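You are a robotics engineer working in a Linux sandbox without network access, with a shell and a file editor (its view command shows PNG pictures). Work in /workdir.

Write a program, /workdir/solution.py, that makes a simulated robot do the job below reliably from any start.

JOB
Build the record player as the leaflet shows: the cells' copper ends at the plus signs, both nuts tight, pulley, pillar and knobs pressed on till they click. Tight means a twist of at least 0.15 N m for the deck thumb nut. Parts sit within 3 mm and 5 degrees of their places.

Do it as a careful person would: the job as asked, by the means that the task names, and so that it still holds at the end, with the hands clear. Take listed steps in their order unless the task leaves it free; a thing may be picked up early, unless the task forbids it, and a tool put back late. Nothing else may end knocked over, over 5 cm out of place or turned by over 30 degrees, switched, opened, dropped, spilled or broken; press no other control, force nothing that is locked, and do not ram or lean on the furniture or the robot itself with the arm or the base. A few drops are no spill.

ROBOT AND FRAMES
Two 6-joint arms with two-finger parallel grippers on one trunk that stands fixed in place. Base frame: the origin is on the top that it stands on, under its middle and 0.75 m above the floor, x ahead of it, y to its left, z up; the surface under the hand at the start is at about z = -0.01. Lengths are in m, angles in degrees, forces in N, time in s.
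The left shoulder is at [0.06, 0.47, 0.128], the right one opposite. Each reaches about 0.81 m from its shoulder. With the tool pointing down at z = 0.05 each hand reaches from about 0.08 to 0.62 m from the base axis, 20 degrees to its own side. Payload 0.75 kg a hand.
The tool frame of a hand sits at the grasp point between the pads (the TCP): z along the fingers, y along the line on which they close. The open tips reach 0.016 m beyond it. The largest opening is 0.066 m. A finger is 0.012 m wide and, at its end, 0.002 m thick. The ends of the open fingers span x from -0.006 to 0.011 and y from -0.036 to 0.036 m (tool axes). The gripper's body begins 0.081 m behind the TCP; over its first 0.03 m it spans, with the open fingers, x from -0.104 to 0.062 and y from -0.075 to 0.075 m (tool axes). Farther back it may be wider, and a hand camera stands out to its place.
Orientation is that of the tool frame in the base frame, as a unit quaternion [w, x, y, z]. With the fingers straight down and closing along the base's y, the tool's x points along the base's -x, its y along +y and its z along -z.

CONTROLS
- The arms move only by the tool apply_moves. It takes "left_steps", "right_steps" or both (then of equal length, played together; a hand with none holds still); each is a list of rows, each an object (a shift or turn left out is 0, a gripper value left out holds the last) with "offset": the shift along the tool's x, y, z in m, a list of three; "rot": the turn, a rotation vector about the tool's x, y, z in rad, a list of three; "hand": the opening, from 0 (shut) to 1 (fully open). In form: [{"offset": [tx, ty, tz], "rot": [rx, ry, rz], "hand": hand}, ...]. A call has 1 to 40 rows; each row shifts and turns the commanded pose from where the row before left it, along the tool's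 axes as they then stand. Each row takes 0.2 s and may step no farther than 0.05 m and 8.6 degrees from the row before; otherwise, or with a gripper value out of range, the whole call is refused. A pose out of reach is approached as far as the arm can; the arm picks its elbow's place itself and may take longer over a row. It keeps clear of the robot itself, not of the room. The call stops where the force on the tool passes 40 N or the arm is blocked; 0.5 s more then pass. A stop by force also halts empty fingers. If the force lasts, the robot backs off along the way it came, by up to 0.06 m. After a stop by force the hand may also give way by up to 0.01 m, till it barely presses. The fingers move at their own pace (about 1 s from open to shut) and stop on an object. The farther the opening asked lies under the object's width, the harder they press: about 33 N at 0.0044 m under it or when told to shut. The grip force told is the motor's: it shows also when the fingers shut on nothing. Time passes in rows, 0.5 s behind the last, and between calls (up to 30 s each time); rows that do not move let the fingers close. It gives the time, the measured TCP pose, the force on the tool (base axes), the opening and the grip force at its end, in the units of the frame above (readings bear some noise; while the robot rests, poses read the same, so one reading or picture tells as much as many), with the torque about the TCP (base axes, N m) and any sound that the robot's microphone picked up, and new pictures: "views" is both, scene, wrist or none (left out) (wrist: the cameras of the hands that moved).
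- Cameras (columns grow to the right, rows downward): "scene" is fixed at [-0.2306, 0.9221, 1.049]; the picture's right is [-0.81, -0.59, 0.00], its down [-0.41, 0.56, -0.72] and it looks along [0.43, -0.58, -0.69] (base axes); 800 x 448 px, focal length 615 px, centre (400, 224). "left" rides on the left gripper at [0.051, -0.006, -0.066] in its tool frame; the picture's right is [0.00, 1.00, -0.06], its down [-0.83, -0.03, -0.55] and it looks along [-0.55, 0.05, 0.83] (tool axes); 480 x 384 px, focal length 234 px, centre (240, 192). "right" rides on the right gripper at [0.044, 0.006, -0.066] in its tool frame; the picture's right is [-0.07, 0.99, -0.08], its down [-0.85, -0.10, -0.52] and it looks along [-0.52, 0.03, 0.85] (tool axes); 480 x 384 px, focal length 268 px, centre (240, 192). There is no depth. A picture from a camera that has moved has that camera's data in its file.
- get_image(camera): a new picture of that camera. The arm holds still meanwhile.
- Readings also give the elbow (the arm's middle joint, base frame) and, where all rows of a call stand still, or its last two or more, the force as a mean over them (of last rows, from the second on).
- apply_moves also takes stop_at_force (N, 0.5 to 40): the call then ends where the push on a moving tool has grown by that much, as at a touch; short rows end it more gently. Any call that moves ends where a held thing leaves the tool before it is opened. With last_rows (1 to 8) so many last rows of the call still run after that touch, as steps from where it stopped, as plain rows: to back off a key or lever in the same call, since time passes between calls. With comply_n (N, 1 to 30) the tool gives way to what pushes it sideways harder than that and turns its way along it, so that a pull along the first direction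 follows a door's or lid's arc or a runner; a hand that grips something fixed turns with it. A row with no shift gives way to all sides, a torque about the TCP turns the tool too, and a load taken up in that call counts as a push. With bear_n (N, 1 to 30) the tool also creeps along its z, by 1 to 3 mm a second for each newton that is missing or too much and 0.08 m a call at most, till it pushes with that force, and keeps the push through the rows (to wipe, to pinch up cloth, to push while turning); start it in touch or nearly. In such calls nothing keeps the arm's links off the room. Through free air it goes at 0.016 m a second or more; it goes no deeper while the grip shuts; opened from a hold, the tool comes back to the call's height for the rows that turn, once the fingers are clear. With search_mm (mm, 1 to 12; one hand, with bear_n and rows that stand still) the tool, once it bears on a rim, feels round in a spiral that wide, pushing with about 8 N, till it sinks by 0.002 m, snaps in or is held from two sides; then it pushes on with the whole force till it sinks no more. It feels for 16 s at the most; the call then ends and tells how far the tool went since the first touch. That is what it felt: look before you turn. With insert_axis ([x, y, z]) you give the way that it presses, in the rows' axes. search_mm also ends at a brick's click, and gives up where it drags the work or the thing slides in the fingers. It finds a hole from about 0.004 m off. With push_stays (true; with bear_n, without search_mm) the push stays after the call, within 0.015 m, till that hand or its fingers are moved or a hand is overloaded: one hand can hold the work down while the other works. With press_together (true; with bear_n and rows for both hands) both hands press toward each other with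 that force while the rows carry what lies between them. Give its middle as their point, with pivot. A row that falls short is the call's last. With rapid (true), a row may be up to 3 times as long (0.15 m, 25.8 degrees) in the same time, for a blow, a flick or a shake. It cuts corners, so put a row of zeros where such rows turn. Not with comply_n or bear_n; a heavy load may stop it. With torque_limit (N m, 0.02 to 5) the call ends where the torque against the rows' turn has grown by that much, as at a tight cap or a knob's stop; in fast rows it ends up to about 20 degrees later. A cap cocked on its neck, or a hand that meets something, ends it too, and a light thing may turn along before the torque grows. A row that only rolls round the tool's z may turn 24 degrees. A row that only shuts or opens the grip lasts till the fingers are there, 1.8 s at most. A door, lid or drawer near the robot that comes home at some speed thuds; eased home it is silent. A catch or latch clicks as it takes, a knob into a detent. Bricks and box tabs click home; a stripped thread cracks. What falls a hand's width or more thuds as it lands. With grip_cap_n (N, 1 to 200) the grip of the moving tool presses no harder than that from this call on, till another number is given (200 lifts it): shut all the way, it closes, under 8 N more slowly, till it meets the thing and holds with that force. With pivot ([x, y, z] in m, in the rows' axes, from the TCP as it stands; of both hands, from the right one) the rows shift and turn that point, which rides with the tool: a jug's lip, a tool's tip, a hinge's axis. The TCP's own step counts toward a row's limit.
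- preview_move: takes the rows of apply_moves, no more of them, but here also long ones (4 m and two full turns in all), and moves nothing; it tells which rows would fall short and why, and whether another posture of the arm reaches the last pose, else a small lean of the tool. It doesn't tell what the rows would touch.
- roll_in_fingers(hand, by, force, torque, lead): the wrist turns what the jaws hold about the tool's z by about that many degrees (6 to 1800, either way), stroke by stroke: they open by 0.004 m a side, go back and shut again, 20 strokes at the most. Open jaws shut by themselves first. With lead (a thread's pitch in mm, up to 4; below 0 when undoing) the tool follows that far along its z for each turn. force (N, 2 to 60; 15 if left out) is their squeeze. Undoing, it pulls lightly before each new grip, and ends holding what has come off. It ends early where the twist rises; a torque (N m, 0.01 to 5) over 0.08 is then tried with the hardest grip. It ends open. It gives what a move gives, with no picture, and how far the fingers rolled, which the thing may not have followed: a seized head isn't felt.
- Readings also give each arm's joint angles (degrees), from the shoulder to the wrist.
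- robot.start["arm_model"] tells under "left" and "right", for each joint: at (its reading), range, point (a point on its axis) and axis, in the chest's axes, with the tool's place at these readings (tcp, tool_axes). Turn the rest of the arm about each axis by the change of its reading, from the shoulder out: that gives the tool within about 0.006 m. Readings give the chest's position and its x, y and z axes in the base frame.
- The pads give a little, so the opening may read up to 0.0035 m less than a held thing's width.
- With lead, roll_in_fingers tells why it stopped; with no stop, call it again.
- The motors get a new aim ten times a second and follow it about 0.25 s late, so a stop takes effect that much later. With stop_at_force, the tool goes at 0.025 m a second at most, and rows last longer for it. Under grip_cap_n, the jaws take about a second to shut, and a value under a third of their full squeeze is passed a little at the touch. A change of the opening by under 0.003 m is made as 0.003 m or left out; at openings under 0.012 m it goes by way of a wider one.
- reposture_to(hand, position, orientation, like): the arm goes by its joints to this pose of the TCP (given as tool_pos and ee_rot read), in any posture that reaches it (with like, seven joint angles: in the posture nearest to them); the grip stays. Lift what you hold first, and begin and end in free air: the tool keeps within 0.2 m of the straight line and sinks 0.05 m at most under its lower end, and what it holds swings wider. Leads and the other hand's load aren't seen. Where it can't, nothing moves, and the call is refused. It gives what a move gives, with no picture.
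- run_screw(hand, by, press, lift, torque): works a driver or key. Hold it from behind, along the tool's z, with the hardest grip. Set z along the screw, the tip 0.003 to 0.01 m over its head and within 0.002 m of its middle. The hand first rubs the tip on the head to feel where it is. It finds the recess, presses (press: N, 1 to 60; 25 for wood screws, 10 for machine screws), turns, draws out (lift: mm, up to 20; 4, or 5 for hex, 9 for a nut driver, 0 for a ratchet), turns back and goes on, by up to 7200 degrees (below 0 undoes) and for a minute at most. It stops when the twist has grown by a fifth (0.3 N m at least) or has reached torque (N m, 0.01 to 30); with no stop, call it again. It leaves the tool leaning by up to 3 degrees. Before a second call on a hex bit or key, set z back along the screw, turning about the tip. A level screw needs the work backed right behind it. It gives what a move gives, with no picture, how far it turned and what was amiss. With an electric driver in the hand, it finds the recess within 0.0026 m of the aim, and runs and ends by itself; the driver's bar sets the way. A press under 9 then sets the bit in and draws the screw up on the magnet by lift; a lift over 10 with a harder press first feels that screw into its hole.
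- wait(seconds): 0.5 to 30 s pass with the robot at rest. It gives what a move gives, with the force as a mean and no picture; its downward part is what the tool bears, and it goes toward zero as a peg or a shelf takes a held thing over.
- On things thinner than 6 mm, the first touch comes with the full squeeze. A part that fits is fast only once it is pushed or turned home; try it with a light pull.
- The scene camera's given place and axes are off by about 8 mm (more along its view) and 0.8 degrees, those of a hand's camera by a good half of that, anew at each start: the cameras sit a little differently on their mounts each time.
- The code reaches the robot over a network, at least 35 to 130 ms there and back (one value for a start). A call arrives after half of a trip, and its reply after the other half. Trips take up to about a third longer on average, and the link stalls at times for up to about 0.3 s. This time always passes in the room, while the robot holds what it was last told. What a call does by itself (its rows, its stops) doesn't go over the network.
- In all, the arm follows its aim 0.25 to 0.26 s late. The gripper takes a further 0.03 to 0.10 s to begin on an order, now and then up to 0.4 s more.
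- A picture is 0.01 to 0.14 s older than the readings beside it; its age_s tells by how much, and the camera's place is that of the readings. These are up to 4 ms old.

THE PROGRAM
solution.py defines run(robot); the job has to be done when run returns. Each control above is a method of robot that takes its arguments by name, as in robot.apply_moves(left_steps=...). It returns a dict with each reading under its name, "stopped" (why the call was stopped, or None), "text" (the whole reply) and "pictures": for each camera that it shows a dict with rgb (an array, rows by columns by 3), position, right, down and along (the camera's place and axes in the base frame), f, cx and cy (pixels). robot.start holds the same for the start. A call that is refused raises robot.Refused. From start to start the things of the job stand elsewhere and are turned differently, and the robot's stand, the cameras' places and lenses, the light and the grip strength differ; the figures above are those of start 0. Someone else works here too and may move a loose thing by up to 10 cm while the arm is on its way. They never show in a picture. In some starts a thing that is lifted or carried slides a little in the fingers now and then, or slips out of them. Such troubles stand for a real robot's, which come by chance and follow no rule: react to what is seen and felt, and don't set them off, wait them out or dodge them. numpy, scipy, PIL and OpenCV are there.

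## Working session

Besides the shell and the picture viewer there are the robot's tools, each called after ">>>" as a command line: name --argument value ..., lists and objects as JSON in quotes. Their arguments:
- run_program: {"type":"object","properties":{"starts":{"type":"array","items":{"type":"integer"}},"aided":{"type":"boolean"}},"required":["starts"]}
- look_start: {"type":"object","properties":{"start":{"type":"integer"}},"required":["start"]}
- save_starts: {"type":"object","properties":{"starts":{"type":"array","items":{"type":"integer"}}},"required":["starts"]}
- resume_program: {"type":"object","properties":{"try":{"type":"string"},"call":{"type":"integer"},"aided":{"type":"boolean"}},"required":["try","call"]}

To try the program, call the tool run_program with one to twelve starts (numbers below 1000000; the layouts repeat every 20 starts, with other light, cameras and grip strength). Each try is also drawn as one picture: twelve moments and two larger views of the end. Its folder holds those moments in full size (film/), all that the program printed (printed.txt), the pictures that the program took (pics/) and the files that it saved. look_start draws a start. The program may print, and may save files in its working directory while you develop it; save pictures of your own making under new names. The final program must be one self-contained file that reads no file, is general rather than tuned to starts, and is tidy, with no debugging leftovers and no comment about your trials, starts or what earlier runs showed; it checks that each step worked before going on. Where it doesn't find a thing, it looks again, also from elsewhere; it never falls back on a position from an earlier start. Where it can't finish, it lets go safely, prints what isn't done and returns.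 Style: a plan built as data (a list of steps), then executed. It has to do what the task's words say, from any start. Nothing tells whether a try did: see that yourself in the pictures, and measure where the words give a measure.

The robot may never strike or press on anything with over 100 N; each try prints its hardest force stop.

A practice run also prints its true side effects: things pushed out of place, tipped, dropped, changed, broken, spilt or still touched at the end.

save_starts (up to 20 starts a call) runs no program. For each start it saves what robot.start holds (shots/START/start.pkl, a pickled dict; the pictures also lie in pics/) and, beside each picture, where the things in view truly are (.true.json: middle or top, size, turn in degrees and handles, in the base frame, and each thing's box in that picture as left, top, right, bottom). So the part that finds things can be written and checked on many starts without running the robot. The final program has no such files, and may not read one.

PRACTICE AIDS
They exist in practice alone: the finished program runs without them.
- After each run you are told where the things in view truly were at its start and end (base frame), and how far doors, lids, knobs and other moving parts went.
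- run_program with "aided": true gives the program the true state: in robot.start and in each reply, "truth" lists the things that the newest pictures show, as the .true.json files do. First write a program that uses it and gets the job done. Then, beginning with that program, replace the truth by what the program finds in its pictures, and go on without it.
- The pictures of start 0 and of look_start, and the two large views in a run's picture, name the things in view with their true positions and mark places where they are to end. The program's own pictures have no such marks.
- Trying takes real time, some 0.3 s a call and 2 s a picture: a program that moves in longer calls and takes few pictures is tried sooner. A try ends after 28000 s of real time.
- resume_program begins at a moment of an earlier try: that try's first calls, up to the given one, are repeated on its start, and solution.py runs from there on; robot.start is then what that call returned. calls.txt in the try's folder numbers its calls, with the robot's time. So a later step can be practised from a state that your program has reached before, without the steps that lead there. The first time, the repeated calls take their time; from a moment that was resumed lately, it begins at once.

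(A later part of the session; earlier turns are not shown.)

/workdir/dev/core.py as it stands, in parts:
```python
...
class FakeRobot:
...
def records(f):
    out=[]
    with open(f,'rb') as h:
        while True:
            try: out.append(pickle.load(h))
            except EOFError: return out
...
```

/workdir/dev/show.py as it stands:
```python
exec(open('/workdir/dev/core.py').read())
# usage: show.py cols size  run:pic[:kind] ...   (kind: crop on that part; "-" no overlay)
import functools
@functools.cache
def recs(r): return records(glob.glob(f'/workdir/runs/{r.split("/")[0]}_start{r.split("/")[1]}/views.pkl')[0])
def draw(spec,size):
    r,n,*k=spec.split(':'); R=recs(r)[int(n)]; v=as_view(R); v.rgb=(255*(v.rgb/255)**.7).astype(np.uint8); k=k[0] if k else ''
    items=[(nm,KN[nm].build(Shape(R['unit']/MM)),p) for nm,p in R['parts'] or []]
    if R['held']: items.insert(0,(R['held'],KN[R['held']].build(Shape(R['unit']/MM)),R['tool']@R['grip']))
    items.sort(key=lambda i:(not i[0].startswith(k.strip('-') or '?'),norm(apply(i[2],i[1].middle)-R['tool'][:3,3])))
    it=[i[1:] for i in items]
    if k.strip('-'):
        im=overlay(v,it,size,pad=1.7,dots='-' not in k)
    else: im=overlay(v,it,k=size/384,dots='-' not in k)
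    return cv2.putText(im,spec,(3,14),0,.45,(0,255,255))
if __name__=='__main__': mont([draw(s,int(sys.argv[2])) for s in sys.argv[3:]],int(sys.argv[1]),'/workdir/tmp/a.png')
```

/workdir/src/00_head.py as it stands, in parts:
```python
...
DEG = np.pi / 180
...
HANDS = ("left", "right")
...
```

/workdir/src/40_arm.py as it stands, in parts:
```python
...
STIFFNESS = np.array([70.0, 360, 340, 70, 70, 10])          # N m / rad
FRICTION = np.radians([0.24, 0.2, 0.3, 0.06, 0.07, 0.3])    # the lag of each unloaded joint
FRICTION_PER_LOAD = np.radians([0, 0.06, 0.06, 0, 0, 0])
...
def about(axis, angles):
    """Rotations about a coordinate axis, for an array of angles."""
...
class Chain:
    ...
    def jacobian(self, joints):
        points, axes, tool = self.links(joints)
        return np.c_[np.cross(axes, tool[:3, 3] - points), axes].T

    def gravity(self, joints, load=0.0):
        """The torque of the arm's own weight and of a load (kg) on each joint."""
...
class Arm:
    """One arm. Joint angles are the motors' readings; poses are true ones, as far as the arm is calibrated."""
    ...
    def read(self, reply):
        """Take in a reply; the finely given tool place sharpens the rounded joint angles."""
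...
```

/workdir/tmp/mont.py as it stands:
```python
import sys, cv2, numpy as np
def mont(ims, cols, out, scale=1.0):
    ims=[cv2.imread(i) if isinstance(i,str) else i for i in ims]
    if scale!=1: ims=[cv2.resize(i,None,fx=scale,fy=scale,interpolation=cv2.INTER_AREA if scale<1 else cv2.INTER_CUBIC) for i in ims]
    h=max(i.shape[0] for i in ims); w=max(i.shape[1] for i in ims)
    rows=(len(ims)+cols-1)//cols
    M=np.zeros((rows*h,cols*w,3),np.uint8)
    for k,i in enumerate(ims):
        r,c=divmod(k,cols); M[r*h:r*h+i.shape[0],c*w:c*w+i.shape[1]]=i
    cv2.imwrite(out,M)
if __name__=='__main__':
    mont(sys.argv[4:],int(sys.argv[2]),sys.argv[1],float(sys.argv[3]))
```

>>> run_program --starts '[4,9,6,3]' --aided true

```text
start 4: the program ran to its end; ended at 24 s after 15 calls; force stops 0; side effects: none; picture: runs/016_start4/film.png
truly, at the start (base frame, m): record player case middle [0.426, 0.004, 0.039], turned -94.0 degrees; turntable motor middle [0.236, -0.163, 0.034], turned -91.0 degrees; small loudspeaker middle [0.169, -0.372, 0.011], turned -69.0 degrees; baby cell middle [0.248, 0.12, 0.021], turned 89.0 degrees; baby cell middle [0.248, 0.04, 0.021], turned 89.0 degrees; deck plate middle [0.372, 0.315, 0.033], turned 4.0 degrees; idler wheel middle [0.316, -0.216, 0.014], turned -91.0 degrees; turntable platter middle [0.438, -0.259, 0.021], turned -41.0 degrees; tone arm middle [0.175, 0.105, 0.006], turned 4.0 degrees; counterweight middle [0.233, -0.054, 0.017], turned -91.0 degrees; deck thumb nut middle [0.347, -0.348, 0.015], turned 84.0 degrees; deck thumb nut middle [0.424, -0.426, 0.003], turned -49.0 degrees; motor pulley middle [0.312, -0.155, 0.015], turned -91.0 degrees; tone arm pillar middle [0.316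, -0.282, 0.031], turned 18.0 degrees; push-on control cap middle [0.238, -0.312, 0.017], turned 75.0 degrees; push-on control cap middle [0.468, -0.432, 0.005], turned 179.0 degrees
truly, at the end (base frame, m): record player case middle [0.426, 0.004, 0.039], turned -94.0 degrees; turntable motor middle [0.236, -0.163, 0.034], turned -91.0 degrees; small loudspeaker middle [0.169, -0.372, 0.011], turned -69.0 degrees; baby cell middle [0.248, 0.12, 0.021], turned 89.0 degrees; baby cell middle [0.248, 0.04, 0.021], turned 89.0 degrees; deck plate middle [0.372, 0.315, 0.033], turned 4.0 degrees; idler wheel middle [0.316, -0.216, 0.014], turned -91.0 degrees; turntable platter middle [0.438, -0.259, 0.021], turned -41.0 degrees; tone arm middle [0.175, 0.105, 0.006], turned 4.0 degrees; counterweight middle [0.233, -0.054, 0.017], turned -91.0 degrees; deck thumb nut middle [0.347, -0.348, 0.015], turned 84.0 degrees; deck thumb nut middle [0.424, -0.426, 0.003], turned -49.0 degrees; tone arm pillar middle [0.316, -0.282, 0.031], turned 18.0 degrees; push-on control cap middle [0.238, -0.312, 0.017], turned 75.0 degrees; push-on control cap middle [0.468, -0.432, 0.005], turned 179.0 degrees; grey project board middle [0.361, 0.025, 0.009], turned -91.0 degrees

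start 9: the program ran to its end; ended at 177 s after 109 calls; force stops 0; side effects: none; picture: runs/016_start9/film.png
truly, at the start (base frame, m): record player case middle [0.37, -0.013, 0.04], turned -105.0 degrees; turntable motor middle [0.153, -0.147, 0.035], turned -103.0 degrees; small loudspeaker middle [0.033, -0.327, 0.012], turned -42.0 degrees; baby cell middle [0.194, 0.133, 0.022], turned -78.0 degrees; baby cell middle [0.108, 0.073, 0.011], turned 109.0 degrees; deck plate middle [0.392, 0.294, 0.034], turned 165.0 degrees; idler wheel middle [0.219, -0.216, 0.015], turned -103.0 degrees; turntable platter middle [0.333, -0.243, 0.022], turned -109.0 degrees; tone arm middle [0.244, 0.012, 0.019], turned 167.0 degrees; counterweight middle [0.201, 0.021, 0.019], turned 36.0 degrees; deck thumb nut middle [0.226, -0.382, 0.016], turned 179.0 degrees; deck thumb nut middle [0.357, -0.38, 0.016], turned 0.0 degrees; motor pulley middle [0.229, -0.155, 0.016], turned -103.0 degrees; tone arm pillar middle [0.204, -0.281, 0.032], turned -103.0 degrees; push-on control cap middle [0.169, -0.395, 0.006], turned -24.0 degrees; push-on control cap middle [0.368, -0.441, 0.006], turned -114.0 degrees
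truly, at the end (base frame, m): record player case middle [0.377, -0.003, 0.04], turned -105.0 degrees; turntable motor middle [0.153, -0.147, 0.035], turned -103.0 degrees; small loudspeaker middle [0.033, -0.327, 0.012], turned -42.0 degrees; baby cell middle [0.192, 0.133, 0.022], turned -78.0 degrees; baby cell middle [0.108, 0.073, 0.011], turned 109.0 degrees; deck plate middle [0.377, -0.004, 0.07], turned -105.0 degrees; idler wheel middle [0.219, -0.216, 0.015], turned -103.0 degrees; turntable platter middle [0.333, -0.243, 0.022], turned -109.0 degrees; tone arm middle [0.244, 0.012, 0.019], turned 167.0 degrees; counterweight middle [0.198, 0.02, 0.018], turned 36.0 degrees; deck thumb nut middle [0.167, -0.085, 0.022], turned 0.0 degrees; deck thumb nut middle [0.357, -0.38, 0.016], turned 0.0 degrees; motor pulley middle [0.229, -0.155, 0.016], turned -103.0 degrees; tone arm pillar middle [0.204, -0.281, 0.032], turned -103.0 degrees; push-on control cap middle [0.219, -0.44, 0.006], turned -20.0 degrees; push-on control cap middle [0.368, -0.441, 0.006], turned -114.0 degrees

start 6: the program ran to its end; ended at 349 s after 73 calls; force stops 0; side effects: none; picture: runs/016_start6/film.png
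truly, at the start (base frame, m): record player case middle [0.426, -0.029, 0.041], turned -80.0 degrees; turntable motor middle [0.286, -0.246, 0.036], turned -80.0 degrees; small loudspeaker middle [0.23, -0.406, 0.013], turned -66.0 degrees; baby cell middle [0.104, 0.151, 0.012], turned 49.0 degrees; baby cell middle [0.211, -0.055, 0.023], turned -70.0 degrees; deck plate middle [0.322, 0.242, 0.035], turned -167.0 degrees; idler wheel middle [0.374, -0.283, 0.016], turned -80.0 degrees; turntable platter middle [0.51, -0.26, 0.023], turned 49.0 degrees; tone arm middle [0.306, -0.065, 0.02], turned -170.0 degrees; counterweight middle [0.166, -0.079, 0.008], turned -30.0 degrees; deck thumb nut middle [0.433, -0.41, 0.017], turned 99.0 degrees; deck thumb nut middle [0.618, -0.376, 0.011], turned 142.0 degrees; motor pulley middle [0.358, -0.223, 0.017], turned -80.0 degrees; tone arm pillar middle [0.386, -0.348, 0.033], turned -80.0 degrees; push-on control cap middle [0.311, -0.473, 0.007], turned -39.0 degrees; push-on control cap middle [0.569, -0.376, 0.019], turned 148.0 degrees
truly, at the end (base frame, m): record player case middle [0.426, -0.029, 0.041], turned -80.0 degrees; turntable motor middle [0.286, -0.246, 0.036], turned -80.0 degrees; small loudspeaker middle [0.23, -0.406, 0.013], turned -66.0 degrees; baby cell middle [0.104, 0.151, 0.012], turned 49.0 degrees; baby cell middle [0.211, -0.055, 0.023], turned -70.0 degrees; deck plate middle [0.427, -0.029, 0.071], turned -80.0 degrees; turntable platter middle [0.51, -0.26, 0.023], turned 49.0 degrees; tone arm middle [0.306, -0.065, 0.02], turned -170.0 degrees; counterweight middle [0.166, -0.079, 0.008], turned -30.0 degrees; deck thumb nut middle [0.371, -0.156, 0.071], turned -2.0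 degrees; deck thumb nut middle [0.618, -0.376, 0.011], turned 141.0 degrees; motor pulley middle [0.358, -0.223, 0.017], turned -80.0 degrees; tone arm pillar middle [0.386, -0.348, 0.033], turned -80.0 degrees; push-on control cap middle [0.569, -0.376, 0.019], turned 148.0 degrees; grey project board middle [0.373, -0.039, 0.011], turned -80.0 degrees; record player leaflet middle [0.657, 0.018, 0.132], turned -79.0 degrees

start 3: the program ran to its end; ended at 421 s after 284 calls; force stops 0; side effects: player weight is still touched; picture: runs/016_start3/film.png
truly, at the start (base frame, m): record player case middle [0.391, 0.032, 0.037], turned -81.0 degrees; turntable motor middle [0.188, -0.149, 0.032], turned -92.0 degrees; small loudspeaker middle [0.095, -0.253, 0.008], turned -69.0 degrees; baby cell middle [0.101, 0.108, 0.007], turned -62.0 degrees; baby cell middle [0.206, 0.056, 0.019], turned 88.0 degrees; deck plate middle [0.35, 0.303, 0.03], turned -174.0 degrees; idler wheel middle [0.268, -0.205, 0.011], turned -92.0 degrees; turntable platter middle [0.388, -0.246, 0.018], turned 123.0 degrees; tone arm middle [0.248, 0.025, 0.015], turned 178.0 degrees; counterweight middle [0.137, 0.107, 0.002], turned -116.0 degrees; deck thumb nut middle [0.328, -0.37, 0.012], turned 92.0 degrees; deck thumb nut middle [0.448, -0.35, 0.012], turned -161.0 degrees; motor pulley middle [0.265, -0.143, 0.012], turned -92.0 degrees; tone arm pillar middle [0.265, -0.272, 0.029], turned 108.0 degrees; push-on control cap middle [0.197, -0.336, 0.014], turned -74.0 degrees; push-on control cap middle [0.279, -0.359, 0.014], turned -123.0 degrees
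truly, at the end (base frame, m): record player case middle [0.391, 0.032, 0.037], turned -81.0 degrees; turntable motor middle [0.188, -0.149, 0.032], turned -92.0 degrees; small loudspeaker middle [0.095, -0.253, 0.008], turned -69.0 degrees; baby cell middle [0.101, 0.108, 0.007], turned -62.0 degrees; baby cell middle [0.206, 0.056, 0.019], turned 88.0 degrees; deck plate middle [0.39, 0.032, 0.067], turned -82.0 degrees; idler wheel middle [0.268, -0.205, 0.011], turned -92.0 degrees; turntable platter middle [0.39, 0.066, 0.072], turned 111.0 degrees; tone arm middle [0.418, -0.069, 0.08], turned -83.0 degrees; counterweight middle [0.495, -0.058, 0.08], turned 98.0 degrees; deck thumb nut middle [0.448, -0.35, 0.012], turned -161.0 degrees; motor pulley middle [0.265, -0.143, 0.012], turned -92.0 degrees; tone arm pillar middle [0.457, -0.063, 0.068], turned 109.0 degrees; push-on control cap middle [0.197, -0.336, 0.014], turned -74.0 degrees; push-on control cap middle [0.279, -0.359, 0.014], turned -123.0 degrees; record player leaflet middle [0.613, 0.01, 0.128], turned -92.0 degrees
```

```bash
cd /workdir; cat runs/016_start4/out.txt | cut -c1-200; for s in 9 6; do sed -n '/first nut/,$p' runs/016_start$s/out.txt | cut -c1-250 | sed 's/^ *//; s/deck thumb //' | grep -v "^m \[" | head -48; done; sed 's/^ *//' runs/016_start3/out.txt | grep -v "^[cm] \[" | cut -c1-150
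```

```text
STEP first cell, copper end at the plus sign 2 1.5
  inspect cell moved [0.4 -0.1 -0.1] tilt 90 pic 1
      m [-0.5 -0.0 0.5]
      m [-0.4 0.2 0.3]
      m [-0.6 0.5 -1.5]
TROUBLE the fingers missed the cell
STEP first nut tight 34 54.9
inspect nut moved [-0.0 0.1 -0.2] tilt 0 pic 7
picked right refit [0.2 -0.4 0.1] off [-0.7 0.0 -0.8] w 22.7/23.7 29N pic 8
grip moved [-0.3 0.0 0.2] [0.0 -0.1 0.0] pic 9
base moved [0.3 -0.2 1.3]
grip moved [-0.1 0.0 0.3] [0.0 -0.1 0.0] pic 10
base moved [0.0 -0.1 -0.0]
feel_in at [0.3 -0.4 3.8] lean 0 toolx [-0.9 0.4]
c [0.0 0.0 2.5] 0N [1.0 0.5 3.0] 1
c [0.0 0.0 0.0] 0N [1.3 1.0 0.1] 3
c [-0.0 -0.0 -0.5] 0N [1.1 1.0 -0.5] -1
IN at [1.1 1.0 -0.5]
c [1.1 1.0 -3.0] 0N [1.2 1.3 -1.9] 3
c [1.2 1.3 -4.4] 0N [1.2 1.5 -1.9] 6
c [1.2 1.5 -4.4] 0N [1.7 2.5 -2.2] 1
turn 22 [0.6 0.5 -0.1] -2 0.11 w22.7
turn 45 [1.9 0.1 0.2] -1 0.11 w22.7
turn 68 [2.1 -0.1 0.3] 7 0.09 w22.7
truth nut [118.0 -78.5 69.5] tilt 0 yaw 57.0 
truth nut [376.8 86.8 6.3] tilt 0 yaw 0.0 
c [3.0 2.0 -1.9] 0N [3.0 2.1 -1.9] 5
truth nut [116.2 -75.7 64.2] tilt 52 yaw 63.0 
truth nut [376.8 86.8 6.3] tilt 0 yaw 0.0 
turn -182 [-0.1 5.2 6.0] -1 0.07 w10.8
turn -159 [3.2 2.7 6.2] -1 0.08 w10.8
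turn -137 [5.7 -2.2 6.2] -0 0.11 w10.8
turn -114 [5.7 -1.6 5.3] 5 0.11 w10.8
turn -92 [6.2 -3.8 5.0] 1 0.12 w10.8
turn -69 [7.9 -4.5 4.8] 5 0.12 w10.8
turn -47 [8.4 -7.5 4.6] 0 0.15 w10.8
turn -24 [7.7 -10.4 4.5] 2 0.22 w10.8
turn -2 [4.8 -11.9 3.9] 6 0.25 w10.8
turn 21 [-1.6 -7.8 4.1] 6 0.24 w10.8
turn 43 [-9.3 -2.3 4.2] 7 0.18 w10.8
turn 66 [-12.8 4.1 4.0] 5 0.04 w10.8
truth nut [119.3 -91.3 63.2] tilt 87 yaw -103.0 
truth nut [379.6 101.7 6.3] tilt 0 yaw 0.0 
c [-11.6 6.2 1.8] 0N [-11.5 6.6 1.8] -0
truth nut [119.6 -92.3 63.2] tilt 90 yaw -91.0 
truth nut [379.6 101.7 6.3] tilt 0 yaw 0.0 
turn -182 [-1.2 -1.3 2.1] -1 0.11 w0.0
turn -159 [-0.9 0.5 1.0] -0 0.06 w0.0
turn -137 [0.2 1.4 0.4] 0 0.08 w0.0
turn -114 [0.2 1.1 -2.6] 0 0.13 w0.0
turn -92 [-1.1 0.4 -4.6] 4 0.08 w0.0
turn -69 [1.6 3.4 -6.6] 3 0.12 w0.0
turn -47 [1.6 1.3 -6.8] -1 0.09 w0.0
turn -24 [-1.6 1.0 -8.3] 0 0.11 w0.0
STEP first nut tight 36 66.3
inspect nut moved [-0.1 -0.0 0.3] tilt 0 pic 7
picked right refit [0.1 0.3 0.1] off [-0.4 0.1 0.1] w 22.4/23.5 32N pic 8
grip moved [-0.1 -0.2 0.5] [-0.0 -0.1 -0.0] pic 9
base moved [1.5 -0.6 1.2]
grip moved [0.1 -0.0 -0.1] [0.0 -0.1 -0.0] pic 10
base moved [-0.0 -0.0 -0.2]
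feel_in at [0.2 0.2 4.2] lean 1 toolx [-0.8 0.6]
c [0.0 0.0 2.5] 0N [0.5 -0.1 3.0] 2
c [0.0 0.0 0.0] 0N [-0.6 -0.1 -0.6] 2
c [-0.0 -0.0 -0.5] 0N [-1.2 -0.7 -1.8] -2
IN at [-1.2 -0.7 -1.8]
c [-1.2 -0.7 -4.3] 0N [-1.4 0.3 -5.7] 2
c [-1.4 0.3 -8.2] 0N [-1.5 0.4 -6.5] 6
c [-1.5 0.4 -9.0] 0N [-1.5 0.5 -6.5] 11
c [-1.5 0.5 -9.0] 0N [-1.5 0.5 -6.6] 11
TEXT fingers rolled: 63.0
TEXT strokes: 4
rolled [1.6 1.9 -0.8] ['fingers rolled: 63.0']
truth nut [122.7 -81.0 64.8] tilt 0 yaw 77.0 
truth nut [398.4 136.9 0.0] tilt 33 yaw 142.0 
rolled [-0.3 4.9 -1.6] ['fingers rolled: 83.0']
truth nut [122.7 -81.0 63.7] tilt 0 yaw -5.0 
truth nut [398.4 136.9 0.0] tilt 33 yaw 141.0 
TEXT fingers rolled: 3.0
TEXT strokes: 3
TEXT stopped: the arm has no room for the strokes
rolled [-0.6 2.7 -1.2] ['fingers rolled: 3.0']
truth nut [122.7 -81.0 63.7] tilt 0 yaw -6.0 
truth nut [398.4 136.9 0.0] tilt 32 yaw 141.0 
TEXT fingers rolled: 3.0
TEXT strokes: 3
TEXT stopped: the arm has no room for the strokes
rolled [-0.1 2.8 -1.0] ['fingers rolled: 3.0']
truth nut [122.7 -81.0 63.7] tilt 0 yaw -6.0 
truth nut [398.4 136.9 0.0] tilt 32 yaw 141.0 
c [-0.1 2.8 -14.2] 0N [-0.2 3.0 -14.2] 2
truth nut [122.7 -81.0 63.7] tilt 0 yaw -2.0 
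truth nut [398.4 136.9 0.0] tilt 32 yaw 141.0 
STEP deck over the studs 2 1.6
inspect deck moved [0.2 0.2 -0.1] tilt 0 pic 1
picked left refit [-0.2 0.2 0.0] off [1.9 0.0 0.9] w 22.1/22.4 34N pic 2
grip moved [0.1 0.1 -1.1] [0.4 0.5 -0.1] pic 3
base moved [0.0 0.0 0.0]
grip moved [0.3 0.1 -0.5] [0.4 0.1 -0.2] pic 4
base moved [0.0 0.0 0.0]
feel_in at [0.5 0.9 3.7] lean 1 toolx [-1.0 -0.1]
IN at [-0.8 0.1 -4.2]
truth deck plate [0.0 0.0 62.8] tilt 0 yaw -82.0 
truth deck thumb nut [405.1 -130.9 5.2] tilt 0 yaw 92.0 
truth deck thumb nut [404.1 -3.6 5.2] tilt 0 yaw -161.0 
STEP pillar pressed in 50 69.8
inspect pillar moved [-0.3 0.8 -1.1] tilt 0 pic 7
picked right refit [0.6 -0.1 0.0] off [0.1 -0.0 -0.2] w 19.7/21.0 33N pic 8
grip moved [-0.1 -0.3 -0.2] [-0.4 0.4 0.1] pic 9
base moved [-0.1 -0.7 1.5]
grip moved [0.2 -0.1 -0.2] [-0.0 0.0 0.0] pic 10
base moved [-0.3 -0.1 -0.2]
feel_in at [-0.2 -0.4 4.3] lean 9 toolx [-0.9 -0.5]
IN at [0.7 0.6 -3.4]
truth tone arm pillar [108.1 53.9 62.8] tilt 0 yaw 98.0 
STEP platter on its boss 86 124.9
inspect platter moved [-0.2 0.1 0.3] tilt 0 pic 13
picked right refit [-0.1 0.0 0.0] off [0.7 -0.0 -0.1] w 35.5/36.3 33N pic 14
grip moved [0.4 -0.3 -0.1] [0.0 -0.0 -0.0] pic 15
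base moved [-0.1 0.3 0.2]
grip moved [0.0 -0.1 0.0] [-0.0 -0.0 0.0] pic 16
base moved [-0.1 -0.2 0.1]
feel_in at [0.2 -0.8 0.4] lean 21 toolx [-0.5 -0.8]
IN at [-0.5 -0.7 -3.6]
truth turntable platter [-34.1 5.4 68.0] tilt 0 yaw 111.0 
STEP tone arm on the pillar and in its rest 119 175.8
inspect tone arm moved [-1.3 0.1 -0.5] tilt 0 pic 19
picked right refit [0.7 0.3 0.1] off [0.0 0.0 0.1] w 16.1/17.2 33N pic 20
grip moved [0.1 -0.2 0.2] [-0.2 1.1 0.1] pic 21
base moved [0.8 -0.6 0.1]
grip moved [-1.2 -0.1 2.2] [-0.1 2.2 -0.0] pic 22
base moved [0.1 -0.0 0.1]
feel_in at [-1.0 0.6 3.2] lean 5 toolx [1.0 0.1]
IN at [-1.0 -1.4 -4.6]
truth tone arm [109.1 13.4 76.4] tilt 1 yaw -81.0 
truth tone arm pillar [109.1 53.7 62.8] tilt 0 yaw 107.0 
STEP counterweight on the tone arm 154 227.9
inspect counterweight moved [-0.1 -0.3 0.7] tilt 0 pic 25
picked left refit [-0.3 0.4 0.1] off [-0.3 -0.1 0.8] w 14.9/17.2 33N pic 26
grip moved [0.5 0.2 -0.9] [0.2 -0.2 0.0] pic 27
inspect counterweight moved [0.7 -0.1 -1.2] tilt 0 pic 29
picked right refit [0.8 -0.3 -0.0] off [0.4 -0.1 -2.5] w 15.8/17.2 33N pic 30
grip moved [-0.7 -0.1 0.1] [-0.1 -0.9 0.1] pic 31
base moved [-0.7 0.5 0.3]
grip moved [0.1 -0.1 -0.1] [-0.1 0.2 0.1] pic 32
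base moved [-0.9 -0.8 0.0]
feel_in at [5.1 -1.8 -1.4] lean 45 toolx [0.7 0.1]
TROUBLE the counterweight did not find its seat
```

```bash
cd /workdir && sed 's/^ *//' runs/016_start3/out.txt | sed -n '/STEP pillar/,/STEP platter/p' | sed -n '/^IN/,$p' | head -22;  sed 's/^ *//' runs/016_start3/out.txt | sed -n '/STEP platter/,/STEP tone/p' | grep "^c" | tail -7; sed 's/^ *//' runs/016_start3/out.txt | sed -n '/STEP tone/,/STEP counter/p' | grep "^c" | tail -9; sed 's/^ *//' runs/016_start3/out.txt | sed -n '/STEP counter/,$p' | grep "^c" | head -24; python3 - <<'EOF'
exec(open('/workdir/dev/core.py').read())
print([(r[7],r[8]) for r in records('/workdir/runs/016_start4/moves.pkl')[-3:]])
EOF
python3 dev/show.py 3 400 016/3:22 016/3:31 016/3:32
```

```text
IN at [0.7 0.6 -3.4]
c [0.7 0.6 -5.9] 0N [0.5 0.5 -3.8] -0
c [0.5 0.5 -6.3] 0N [0.7 0.8 -4.0] -0
c [0.7 0.8 -6.5] 6N [0.4 0.8 -9.7] 2
c [0.4 0.8 -12.2] 6N [0.8 1.1 -9.8] 4
c [0.8 1.1 -12.3] 6N [0.7 1.0 -9.8] 8
c [0.7 1.0 -12.3] 12N [0.7 1.2 -9.9] 14
c [0.7 1.2 -12.4] 12N [0.7 1.1 -10.0] 15
c [0.7 1.1 -12.5] 18N [0.8 1.2 -10.1] 17
c [0.8 1.2 -12.6] 18N [0.8 1.2 -10.1] 19
c [0.8 1.2 -12.6] 24N [0.7 1.1 -10.1] 20
c [0.7 1.1 -12.6] 24N [0.7 1.1 -10.1] 17
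c [0.7 1.1 -10.1] 0N [0.8 1.1 -9.9] 7
truth tone arm pillar [108.1 53.9 62.8] tilt 0 yaw 98.0 
STEP platter on its boss 86 124.9
c [-0.5 -0.7 -6.1] 0N [-0.2 -0.5 -5.3] 1
c [-0.2 -0.5 -7.8] 0N [-0.2 -0.3 -5.8] 0
c [-0.2 -0.3 -8.3] 0N [-0.1 -0.4 -5.8] 0
c [-0.1 -0.4 -8.3] 5N [-0.3 -0.5 -9.3] 1
c [-0.3 -0.5 -11.8] 5N [-0.4 -0.8 -9.4] 3
c [-0.4 -0.8 -11.9] 5N [-0.3 -0.4 -9.5] 3
c [-0.3 -0.4 -9.5] 0N [-0.2 -0.4 -9.5] -3
c [-1.0 -1.4 -7.1] 0N [-2.4 -1.5 -11.6] 1
c [-2.4 -1.5 -14.1] 0N [-2.9 -1.2 -12.1] 1
c [-2.9 -1.2 -14.6] 0N [-3.1 -0.6 -13.4] -2
c [-3.1 -0.6 -15.9] 0N [-2.6 -0.9 -15.5] 1
c [-2.6 -0.9 -18.0] 0N [-2.4 -0.6 -16.0] 9
c [-2.4 -0.6 -18.5] 0N [-2.3 -0.4 -16.0] 6
c [-2.3 -0.4 -18.5] 5N [-2.0 -0.1 -16.0] 5
c [-2.0 -0.1 -18.5] 5N [-1.9 -0.1 -16.0] 5
c [-1.9 -0.1 -16.0] 0N [-1.7 0.2 -16.0] 4
c [2.5 0.4 0.0] 0N [5.3 -0.4 1.2] -3
c [0.0 0.0 0.0] 0N [0.8 -0.5 -1.9] -2
c [-4.0 -0.6 -0.0] 0N [-0.7 -3.1 -0.3] -3
c [2.3 1.3 0.1] 0N [3.5 0.7 2.2] 0
c [-0.1 0.9 0.1] 0N [0.7 -0.6 -0.7] -2
c [-4.1 0.3 0.1] 0N [-0.8 -3.8 -0.3] -3
c [2.2 2.3 0.2] 0N [3.2 2.7 2.8] 1
c [-0.3 2.0 0.2] 0N [-0.1 -0.3 -0.1] -2
c [-4.2 1.4 0.2] 0N [-1.4 -1.6 0.8] -1
c [2.1 2.8 -0.1] 0N [3.4 2.6 1.8] -1
c [-0.4 2.4 -0.1] 0N [0.9 2.8 -1.0] -3
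c [-4.3 1.8 -0.1] 0N [-1.7 -0.3 -0.0] -3
c [2.1 2.9 0.7] 0N [3.4 2.7 1.4] 0
c [-0.4 2.5 0.7] 0N [1.1 3.2 -0.1] -2
c [-4.3 1.9 0.7] 0N [-1.6 -0.4 0.6] -3
c [2.0 3.7 -0.4] 0N [3.0 4.1 1.4] 0
c [-0.5 3.3 -0.4] 0N [0.5 2.9 -0.9] -2
c [-4.4 2.7 -0.4] 0N [-1.5 0.3 -0.4] -4
c [2.2 2.3 -0.6] 0N [2.3 4.3 0.9] 2
c [-0.3 1.9 -0.6] 0N [0.3 1.0 -1.4] -3
c [-4.2 1.3 -0.6] 0N [-1.5 -1.4 0.1] -3
c [2.2 2.5 -1.1] 0N [2.3 3.8 1.5] 1
c [-0.3 2.1 -1.1] 0N [1.2 0.7 -1.4] -3
c [-4.3 1.5 -1.1] 0N [-0.9 -0.4 -1.5] -3
[(0.035, 0.2), (0.0272, 32.9), (0.0342, 0.0)]
```

View /workdir/tmp/a.png

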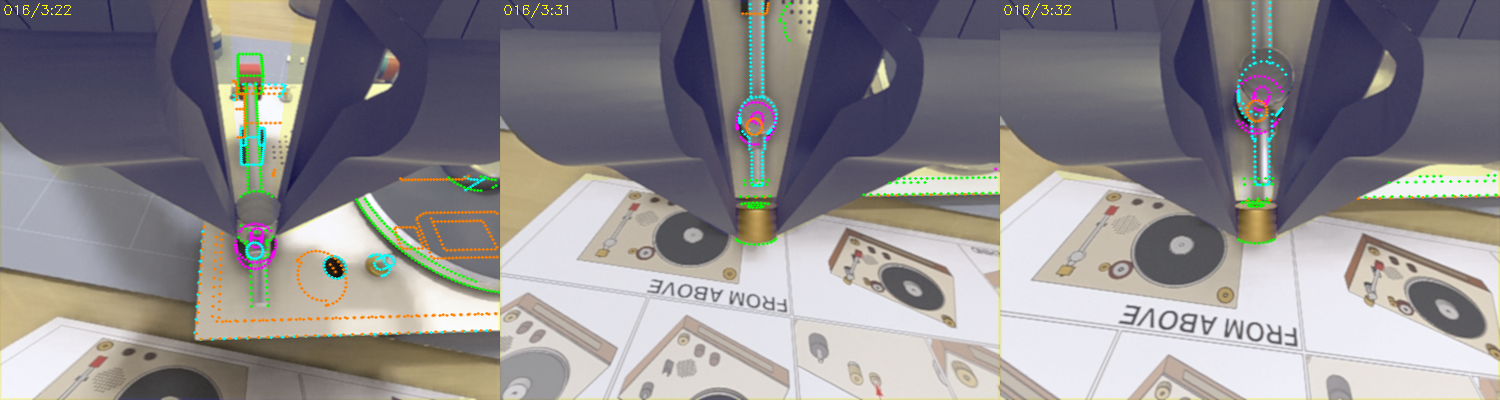

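```bash
cd /workdir && cat > dev/fric3.py <<'EOF'
exec(open('/workdir/dev/core.py').read())
for f in sorted(sum((glob.glob(f'/workdir/runs/{r}_start*/moves.pkl') for r in sys.argv[1:]),[])):
    M=records(f)
    for h in HANDS:
        ch=Arm(FakeRobot(0),h).chain; R=[r for r in M if r[0]==h and len(r[3])]
        if len(R)<30: continue
        q0,aim,q,F=(np.array([r[1] for r in R]),np.array([r[3][-1] for r in R]),np.array([r[4] for r in R]),np.array([r[5] for r in R]))
        last=np.array([r[3][-1]-r[3][-2] if len(r[3])>1 else r[3][-1]-r[2] for r in R]); creep=np.array([len(r[3])==3 for r in R])
        g=np.array([ch.gravity(x) for x in q]); tau=np.array([ch.jacobian(x)[:3].T@y for x,y in zip(q,F)]); out=f[14:-10]+' '+h[0]
        for j in (1,2):
            e=(q-aim)[:,j]/DEG; A=np.c_[tau[:,j],g[:,j]]; c=np.linalg.lstsq(A,e,rcond=None)[0]; out+=' |j%d k %.0f g %.0f rms %.2f'%(j+1,1/c[0]/DEG,1/c[1]/DEG,(e-A@c).std())
            e=e-g[:,j]/STIFFNESS[j]/DEG; fr=(FRICTION[j]+FRICTION_PER_LOAD[j]*abs(g[:,j]))/DEG
            for s in (1,-1):
                for cr in (0,1):
                    m=(s*(q-q0)[:,j]>.12*DEG)&(s*last[:,j]>0)&(creep==cr)&(F[:,2]<4.5); x=(e+s*fr)[m]
                    out+=' %s%+.2f(%.2f)'%('gc'[cr],np.median(x),x.std()) if m.sum()>2 else ' -'
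        print(out)
EOF
python3 dev/fric3.py 015 016 2>&1 | cut -c1-200
```

```text
015_start14 l |j2 k 239 g 431 rms 0.47 g-0.06(0.21) c-0.01(0.10) g+0.00(0.17) - |j3 k 253 g 517 rms 0.31 g-0.05(0.25) c-0.07(0.25) g-0.02(0.14) c-0.11(0.29)
015_start4 l |j2 k 263 g 405 rms 0.69 g-0.01(0.31) c+0.02(0.16) g+0.27(0.12) c+0.03(0.13) |j3 k 495 g 499 rms 0.41 g-0.04(0.29) c+0.14(0.28) g-0.46(0.17) c-0.16(0.34)
015_start6 r |j2 k 260 g 429 rms 0.54 g-0.07(0.11) c-0.11(0.29) g-0.10(0.04) - |j3 k 323 g 425 rms 0.34 g+0.11(0.25) c+0.10(0.14) g+0.06(0.29) c-0.38(0.09)
016_start3 l |j2 k 215 g 390 rms 0.57 g-0.02(0.24) c+0.08(0.13) g+0.05(0.10) c+0.09(0.16) |j3 k 459 g 660 rms 0.30 g+0.06(0.22) c-0.04(0.17) g-0.30(0.20) c-0.35(0.14)
016_start3 r |j2 k 242 g 445 rms 0.67 g-0.09(0.22) c-0.18(0.13) g-0.04(0.14) c-0.02(0.17) |j3 k 346 g 210 rms 0.45 g+0.44(0.35) c+0.64(0.31) g+0.29(0.61) c+0.52(0.28)
016_start9 r |j2 k 479 g 416 rms 0.50 g-0.07(0.12) c+0.04(0.10) g+0.00(0.09) - |j3 k 274 g 359 rms 0.23 g+0.02(0.21) c+0.18(0.16) g+0.20(0.17) c-0.25(0.14)
```

```bash
cd /workdir && cat > dev/fric4.py <<'EOF'
exec(open('/workdir/dev/core.py').read())
M=records(f'/workdir/runs/{sys.argv[1]}/moves.pkl'); h=sys.argv[2]; ch=Arm(FakeRobot(0),h).chain
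R=[r for r in M if r[0]==h]
for i,r in list(enumerate(R))[int(sys.argv[3]):int(sys.argv[4])]:
    q=r[4]; aim=r[3][-1] if len(r[3]) else r[2]; e=q-aim-ch.gravity(q)/STIFFNESS
    print(i,len(r[3]),np.round((q-r[1])[:5]/DEG,1),e/DEG,np.round(r[5]@about(2,q[0])))
EOF
python3 dev/fric4.py 016_start3 right 0 30
```

```text
0 16 [-54.4 -25.6  31.2  -0.2  -6.5] [ 0.18  0.3  -0.39 -0.01  0.11  0.1 ] [6. 2. 3.]
1 13 [ 48.4  16.7  12.    0.8 -29. ] [-0.17 -0.55 -0.45 -0.14  0.09  0.2 ] [ 1. -1.  3.]
2 18 [-11.8   3.8  -2.2  14.1   5.2] [ 0.28 -0.21  0.25  0.04  0.06  0.04] [-6.  1. -1.]
3 18 [ 12.2  -4.3  12.5 -14.2 -22.9] [-0.29  0.53 -0.3   0.2  -0.13 -0.5 ] [ 3. -2. -2.]
4 5 [ 0.   2.1  0.9  0.2 -3. ] [ 0.32 -0.26 -0.59  0.23  0.12 -0.42] [1. 1. 3.]
5 3 [-0.1  0.5  0.9 -0.5 -1.5] [ 0.23 -0.48 -0.23 -0.21 -0.22 -0.1 ] [0. 0. 3.]
6 3 [ 0.   0.6  0.   0.3 -0.3] [ 0.19 -0.37 -0.23 -0.07  0.15 -0.17] [-1. -0.  1.]
7 3 [-0.   0.4  0.3  0.3 -0.8] [ 0.15 -0.31 -0.37  0.21 -0.2  -0.37] [2. 0. 2.]
8 0 [ 0.  -0.1  0.  -0.5  0. ] [ 0.17 -0.38 -0.33 -0.28 -0.19  0.13] [ 1. -0.  3.]
9 13 [  2.6  46.4 -89.   -2.3  42.2] [-0.22 -0.75  0.22  0.18 -0.24 -0.36] [-14.  -0.  -2.]
10 7 [ 0.2 -0.2  6.1 -0.7 -5.5] [-0.2  -0.77 -0.1   0.15 -0.1  -0.11] [-3. -1.  1.]
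11 4 [-0.   0.2 -0.  -0.  -0.1] [-0.21 -0.65 -0.66  0.23  0.47 -0.28] [-4. -1.  1.]
12 3 [ 0.  -0.   0.4 -0.3 -0.8] [-0.23 -0.51 -0.33 -0.05 -0.04 -0.08] [ 4. -1.  2.]
13 3 [-0.   0.   0.6  0.2 -0.8] [-0.18 -0.74 -0.07 -0.04 -0.4  -0.03] [4. 0. 2.]
14 3 [ 0.   0.   0.5  0.  -0.6] [-0.18 -0.85 -0.1  -0.03 -0.32 -0.23] [-0. -1.  2.]
15 3 [ 0.   0.  -0.   0.   0.1] [-0.17 -1.1   0.75 -0.01 -0.42 -0.01] [-11.  -0.  -0.]
16 3 [ 0.   0.2 -0.4  0.   0.3] [-0.17 -0.83  0.21  0.01 -0.01  0.03] [-12.  -0.  -0.]
17 3 [ 0.   0.6  0.   0.  -0.1] [-0.16 -0.93 -0.09 -0.01  0.02 -0.15] [-9. -0.  2.]
18 3 [-0.  -0.3  0.5 -0.  -0.7] [-0.18  0.16 -1.    0.14  0.31 -0.13] [12. -1.  4.]
19 3 [ 0.  -0.2  0.3  0.  -0.3] [-0.17 -1.59 -0.45  0.14 -0.09  0.28] [-1.  0.  8.]
20 3 [ 0.1  0.3 -0.5 -0.3  0.5] [-0.07 -1.84 -0.65 -0.19  0.01 -0.03] [ 3.  0. 14.]
21 3 [-0.  -0.2  0.4  0.1 -0.4] [ 0.29 -2.07 -0.9  -0.29 -0.11 -0.22] [ 1.  0. 15.]
22 3 [-0.1  0.3 -0.5  0.2  0.5] [ 0.23 -2.34 -1.09 -0.11  0.05  0.  ] [ 3.  1. 17.]
23 3 [-0.  -0.2  0.3  0.  -0.3] [ 0.15 -2.53 -1.41  0.07 -0.06 -0.04] [ 5. -0. 19.]
24 3 [-0.  -0.2  0.4 -0.  -0.4] [ 0.14 -3.28 -1.36  0.03 -0.57 -0.11] [-0.  0. 20.]
25 3 [ 0.   0.1 -0.2  0.   0.2] [ 0.13 -3.15 -0.92  0.03 -0.63  0.16] [-8.  1. 17.]
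26 3 [-0.  -0.1  0.1 -0.  -0.1] [ 0.11 -0.58 -0.29  0.03 -0.14  0.06] [ 8. -0.  7.]
27 0 [-0.   0.  -0.  -0.  -0.2] [ 0.1  -0.57 -0.3   0.03 -0.35  0.06] [6. 0. 2.]
28 6 [-0.  -0.8 -2.2 -0.   2.8] [ 0.09  0.57  0.99 -0.08 -0.7   0.3 ] [ 1.  1. -4.]
29 4 [-0.  -0.5 -2.9  0.1  3.3] [ 0.09  0.48  1.02  0.03 -0.57  0.3 ] [ 0.  1. -4.]
```

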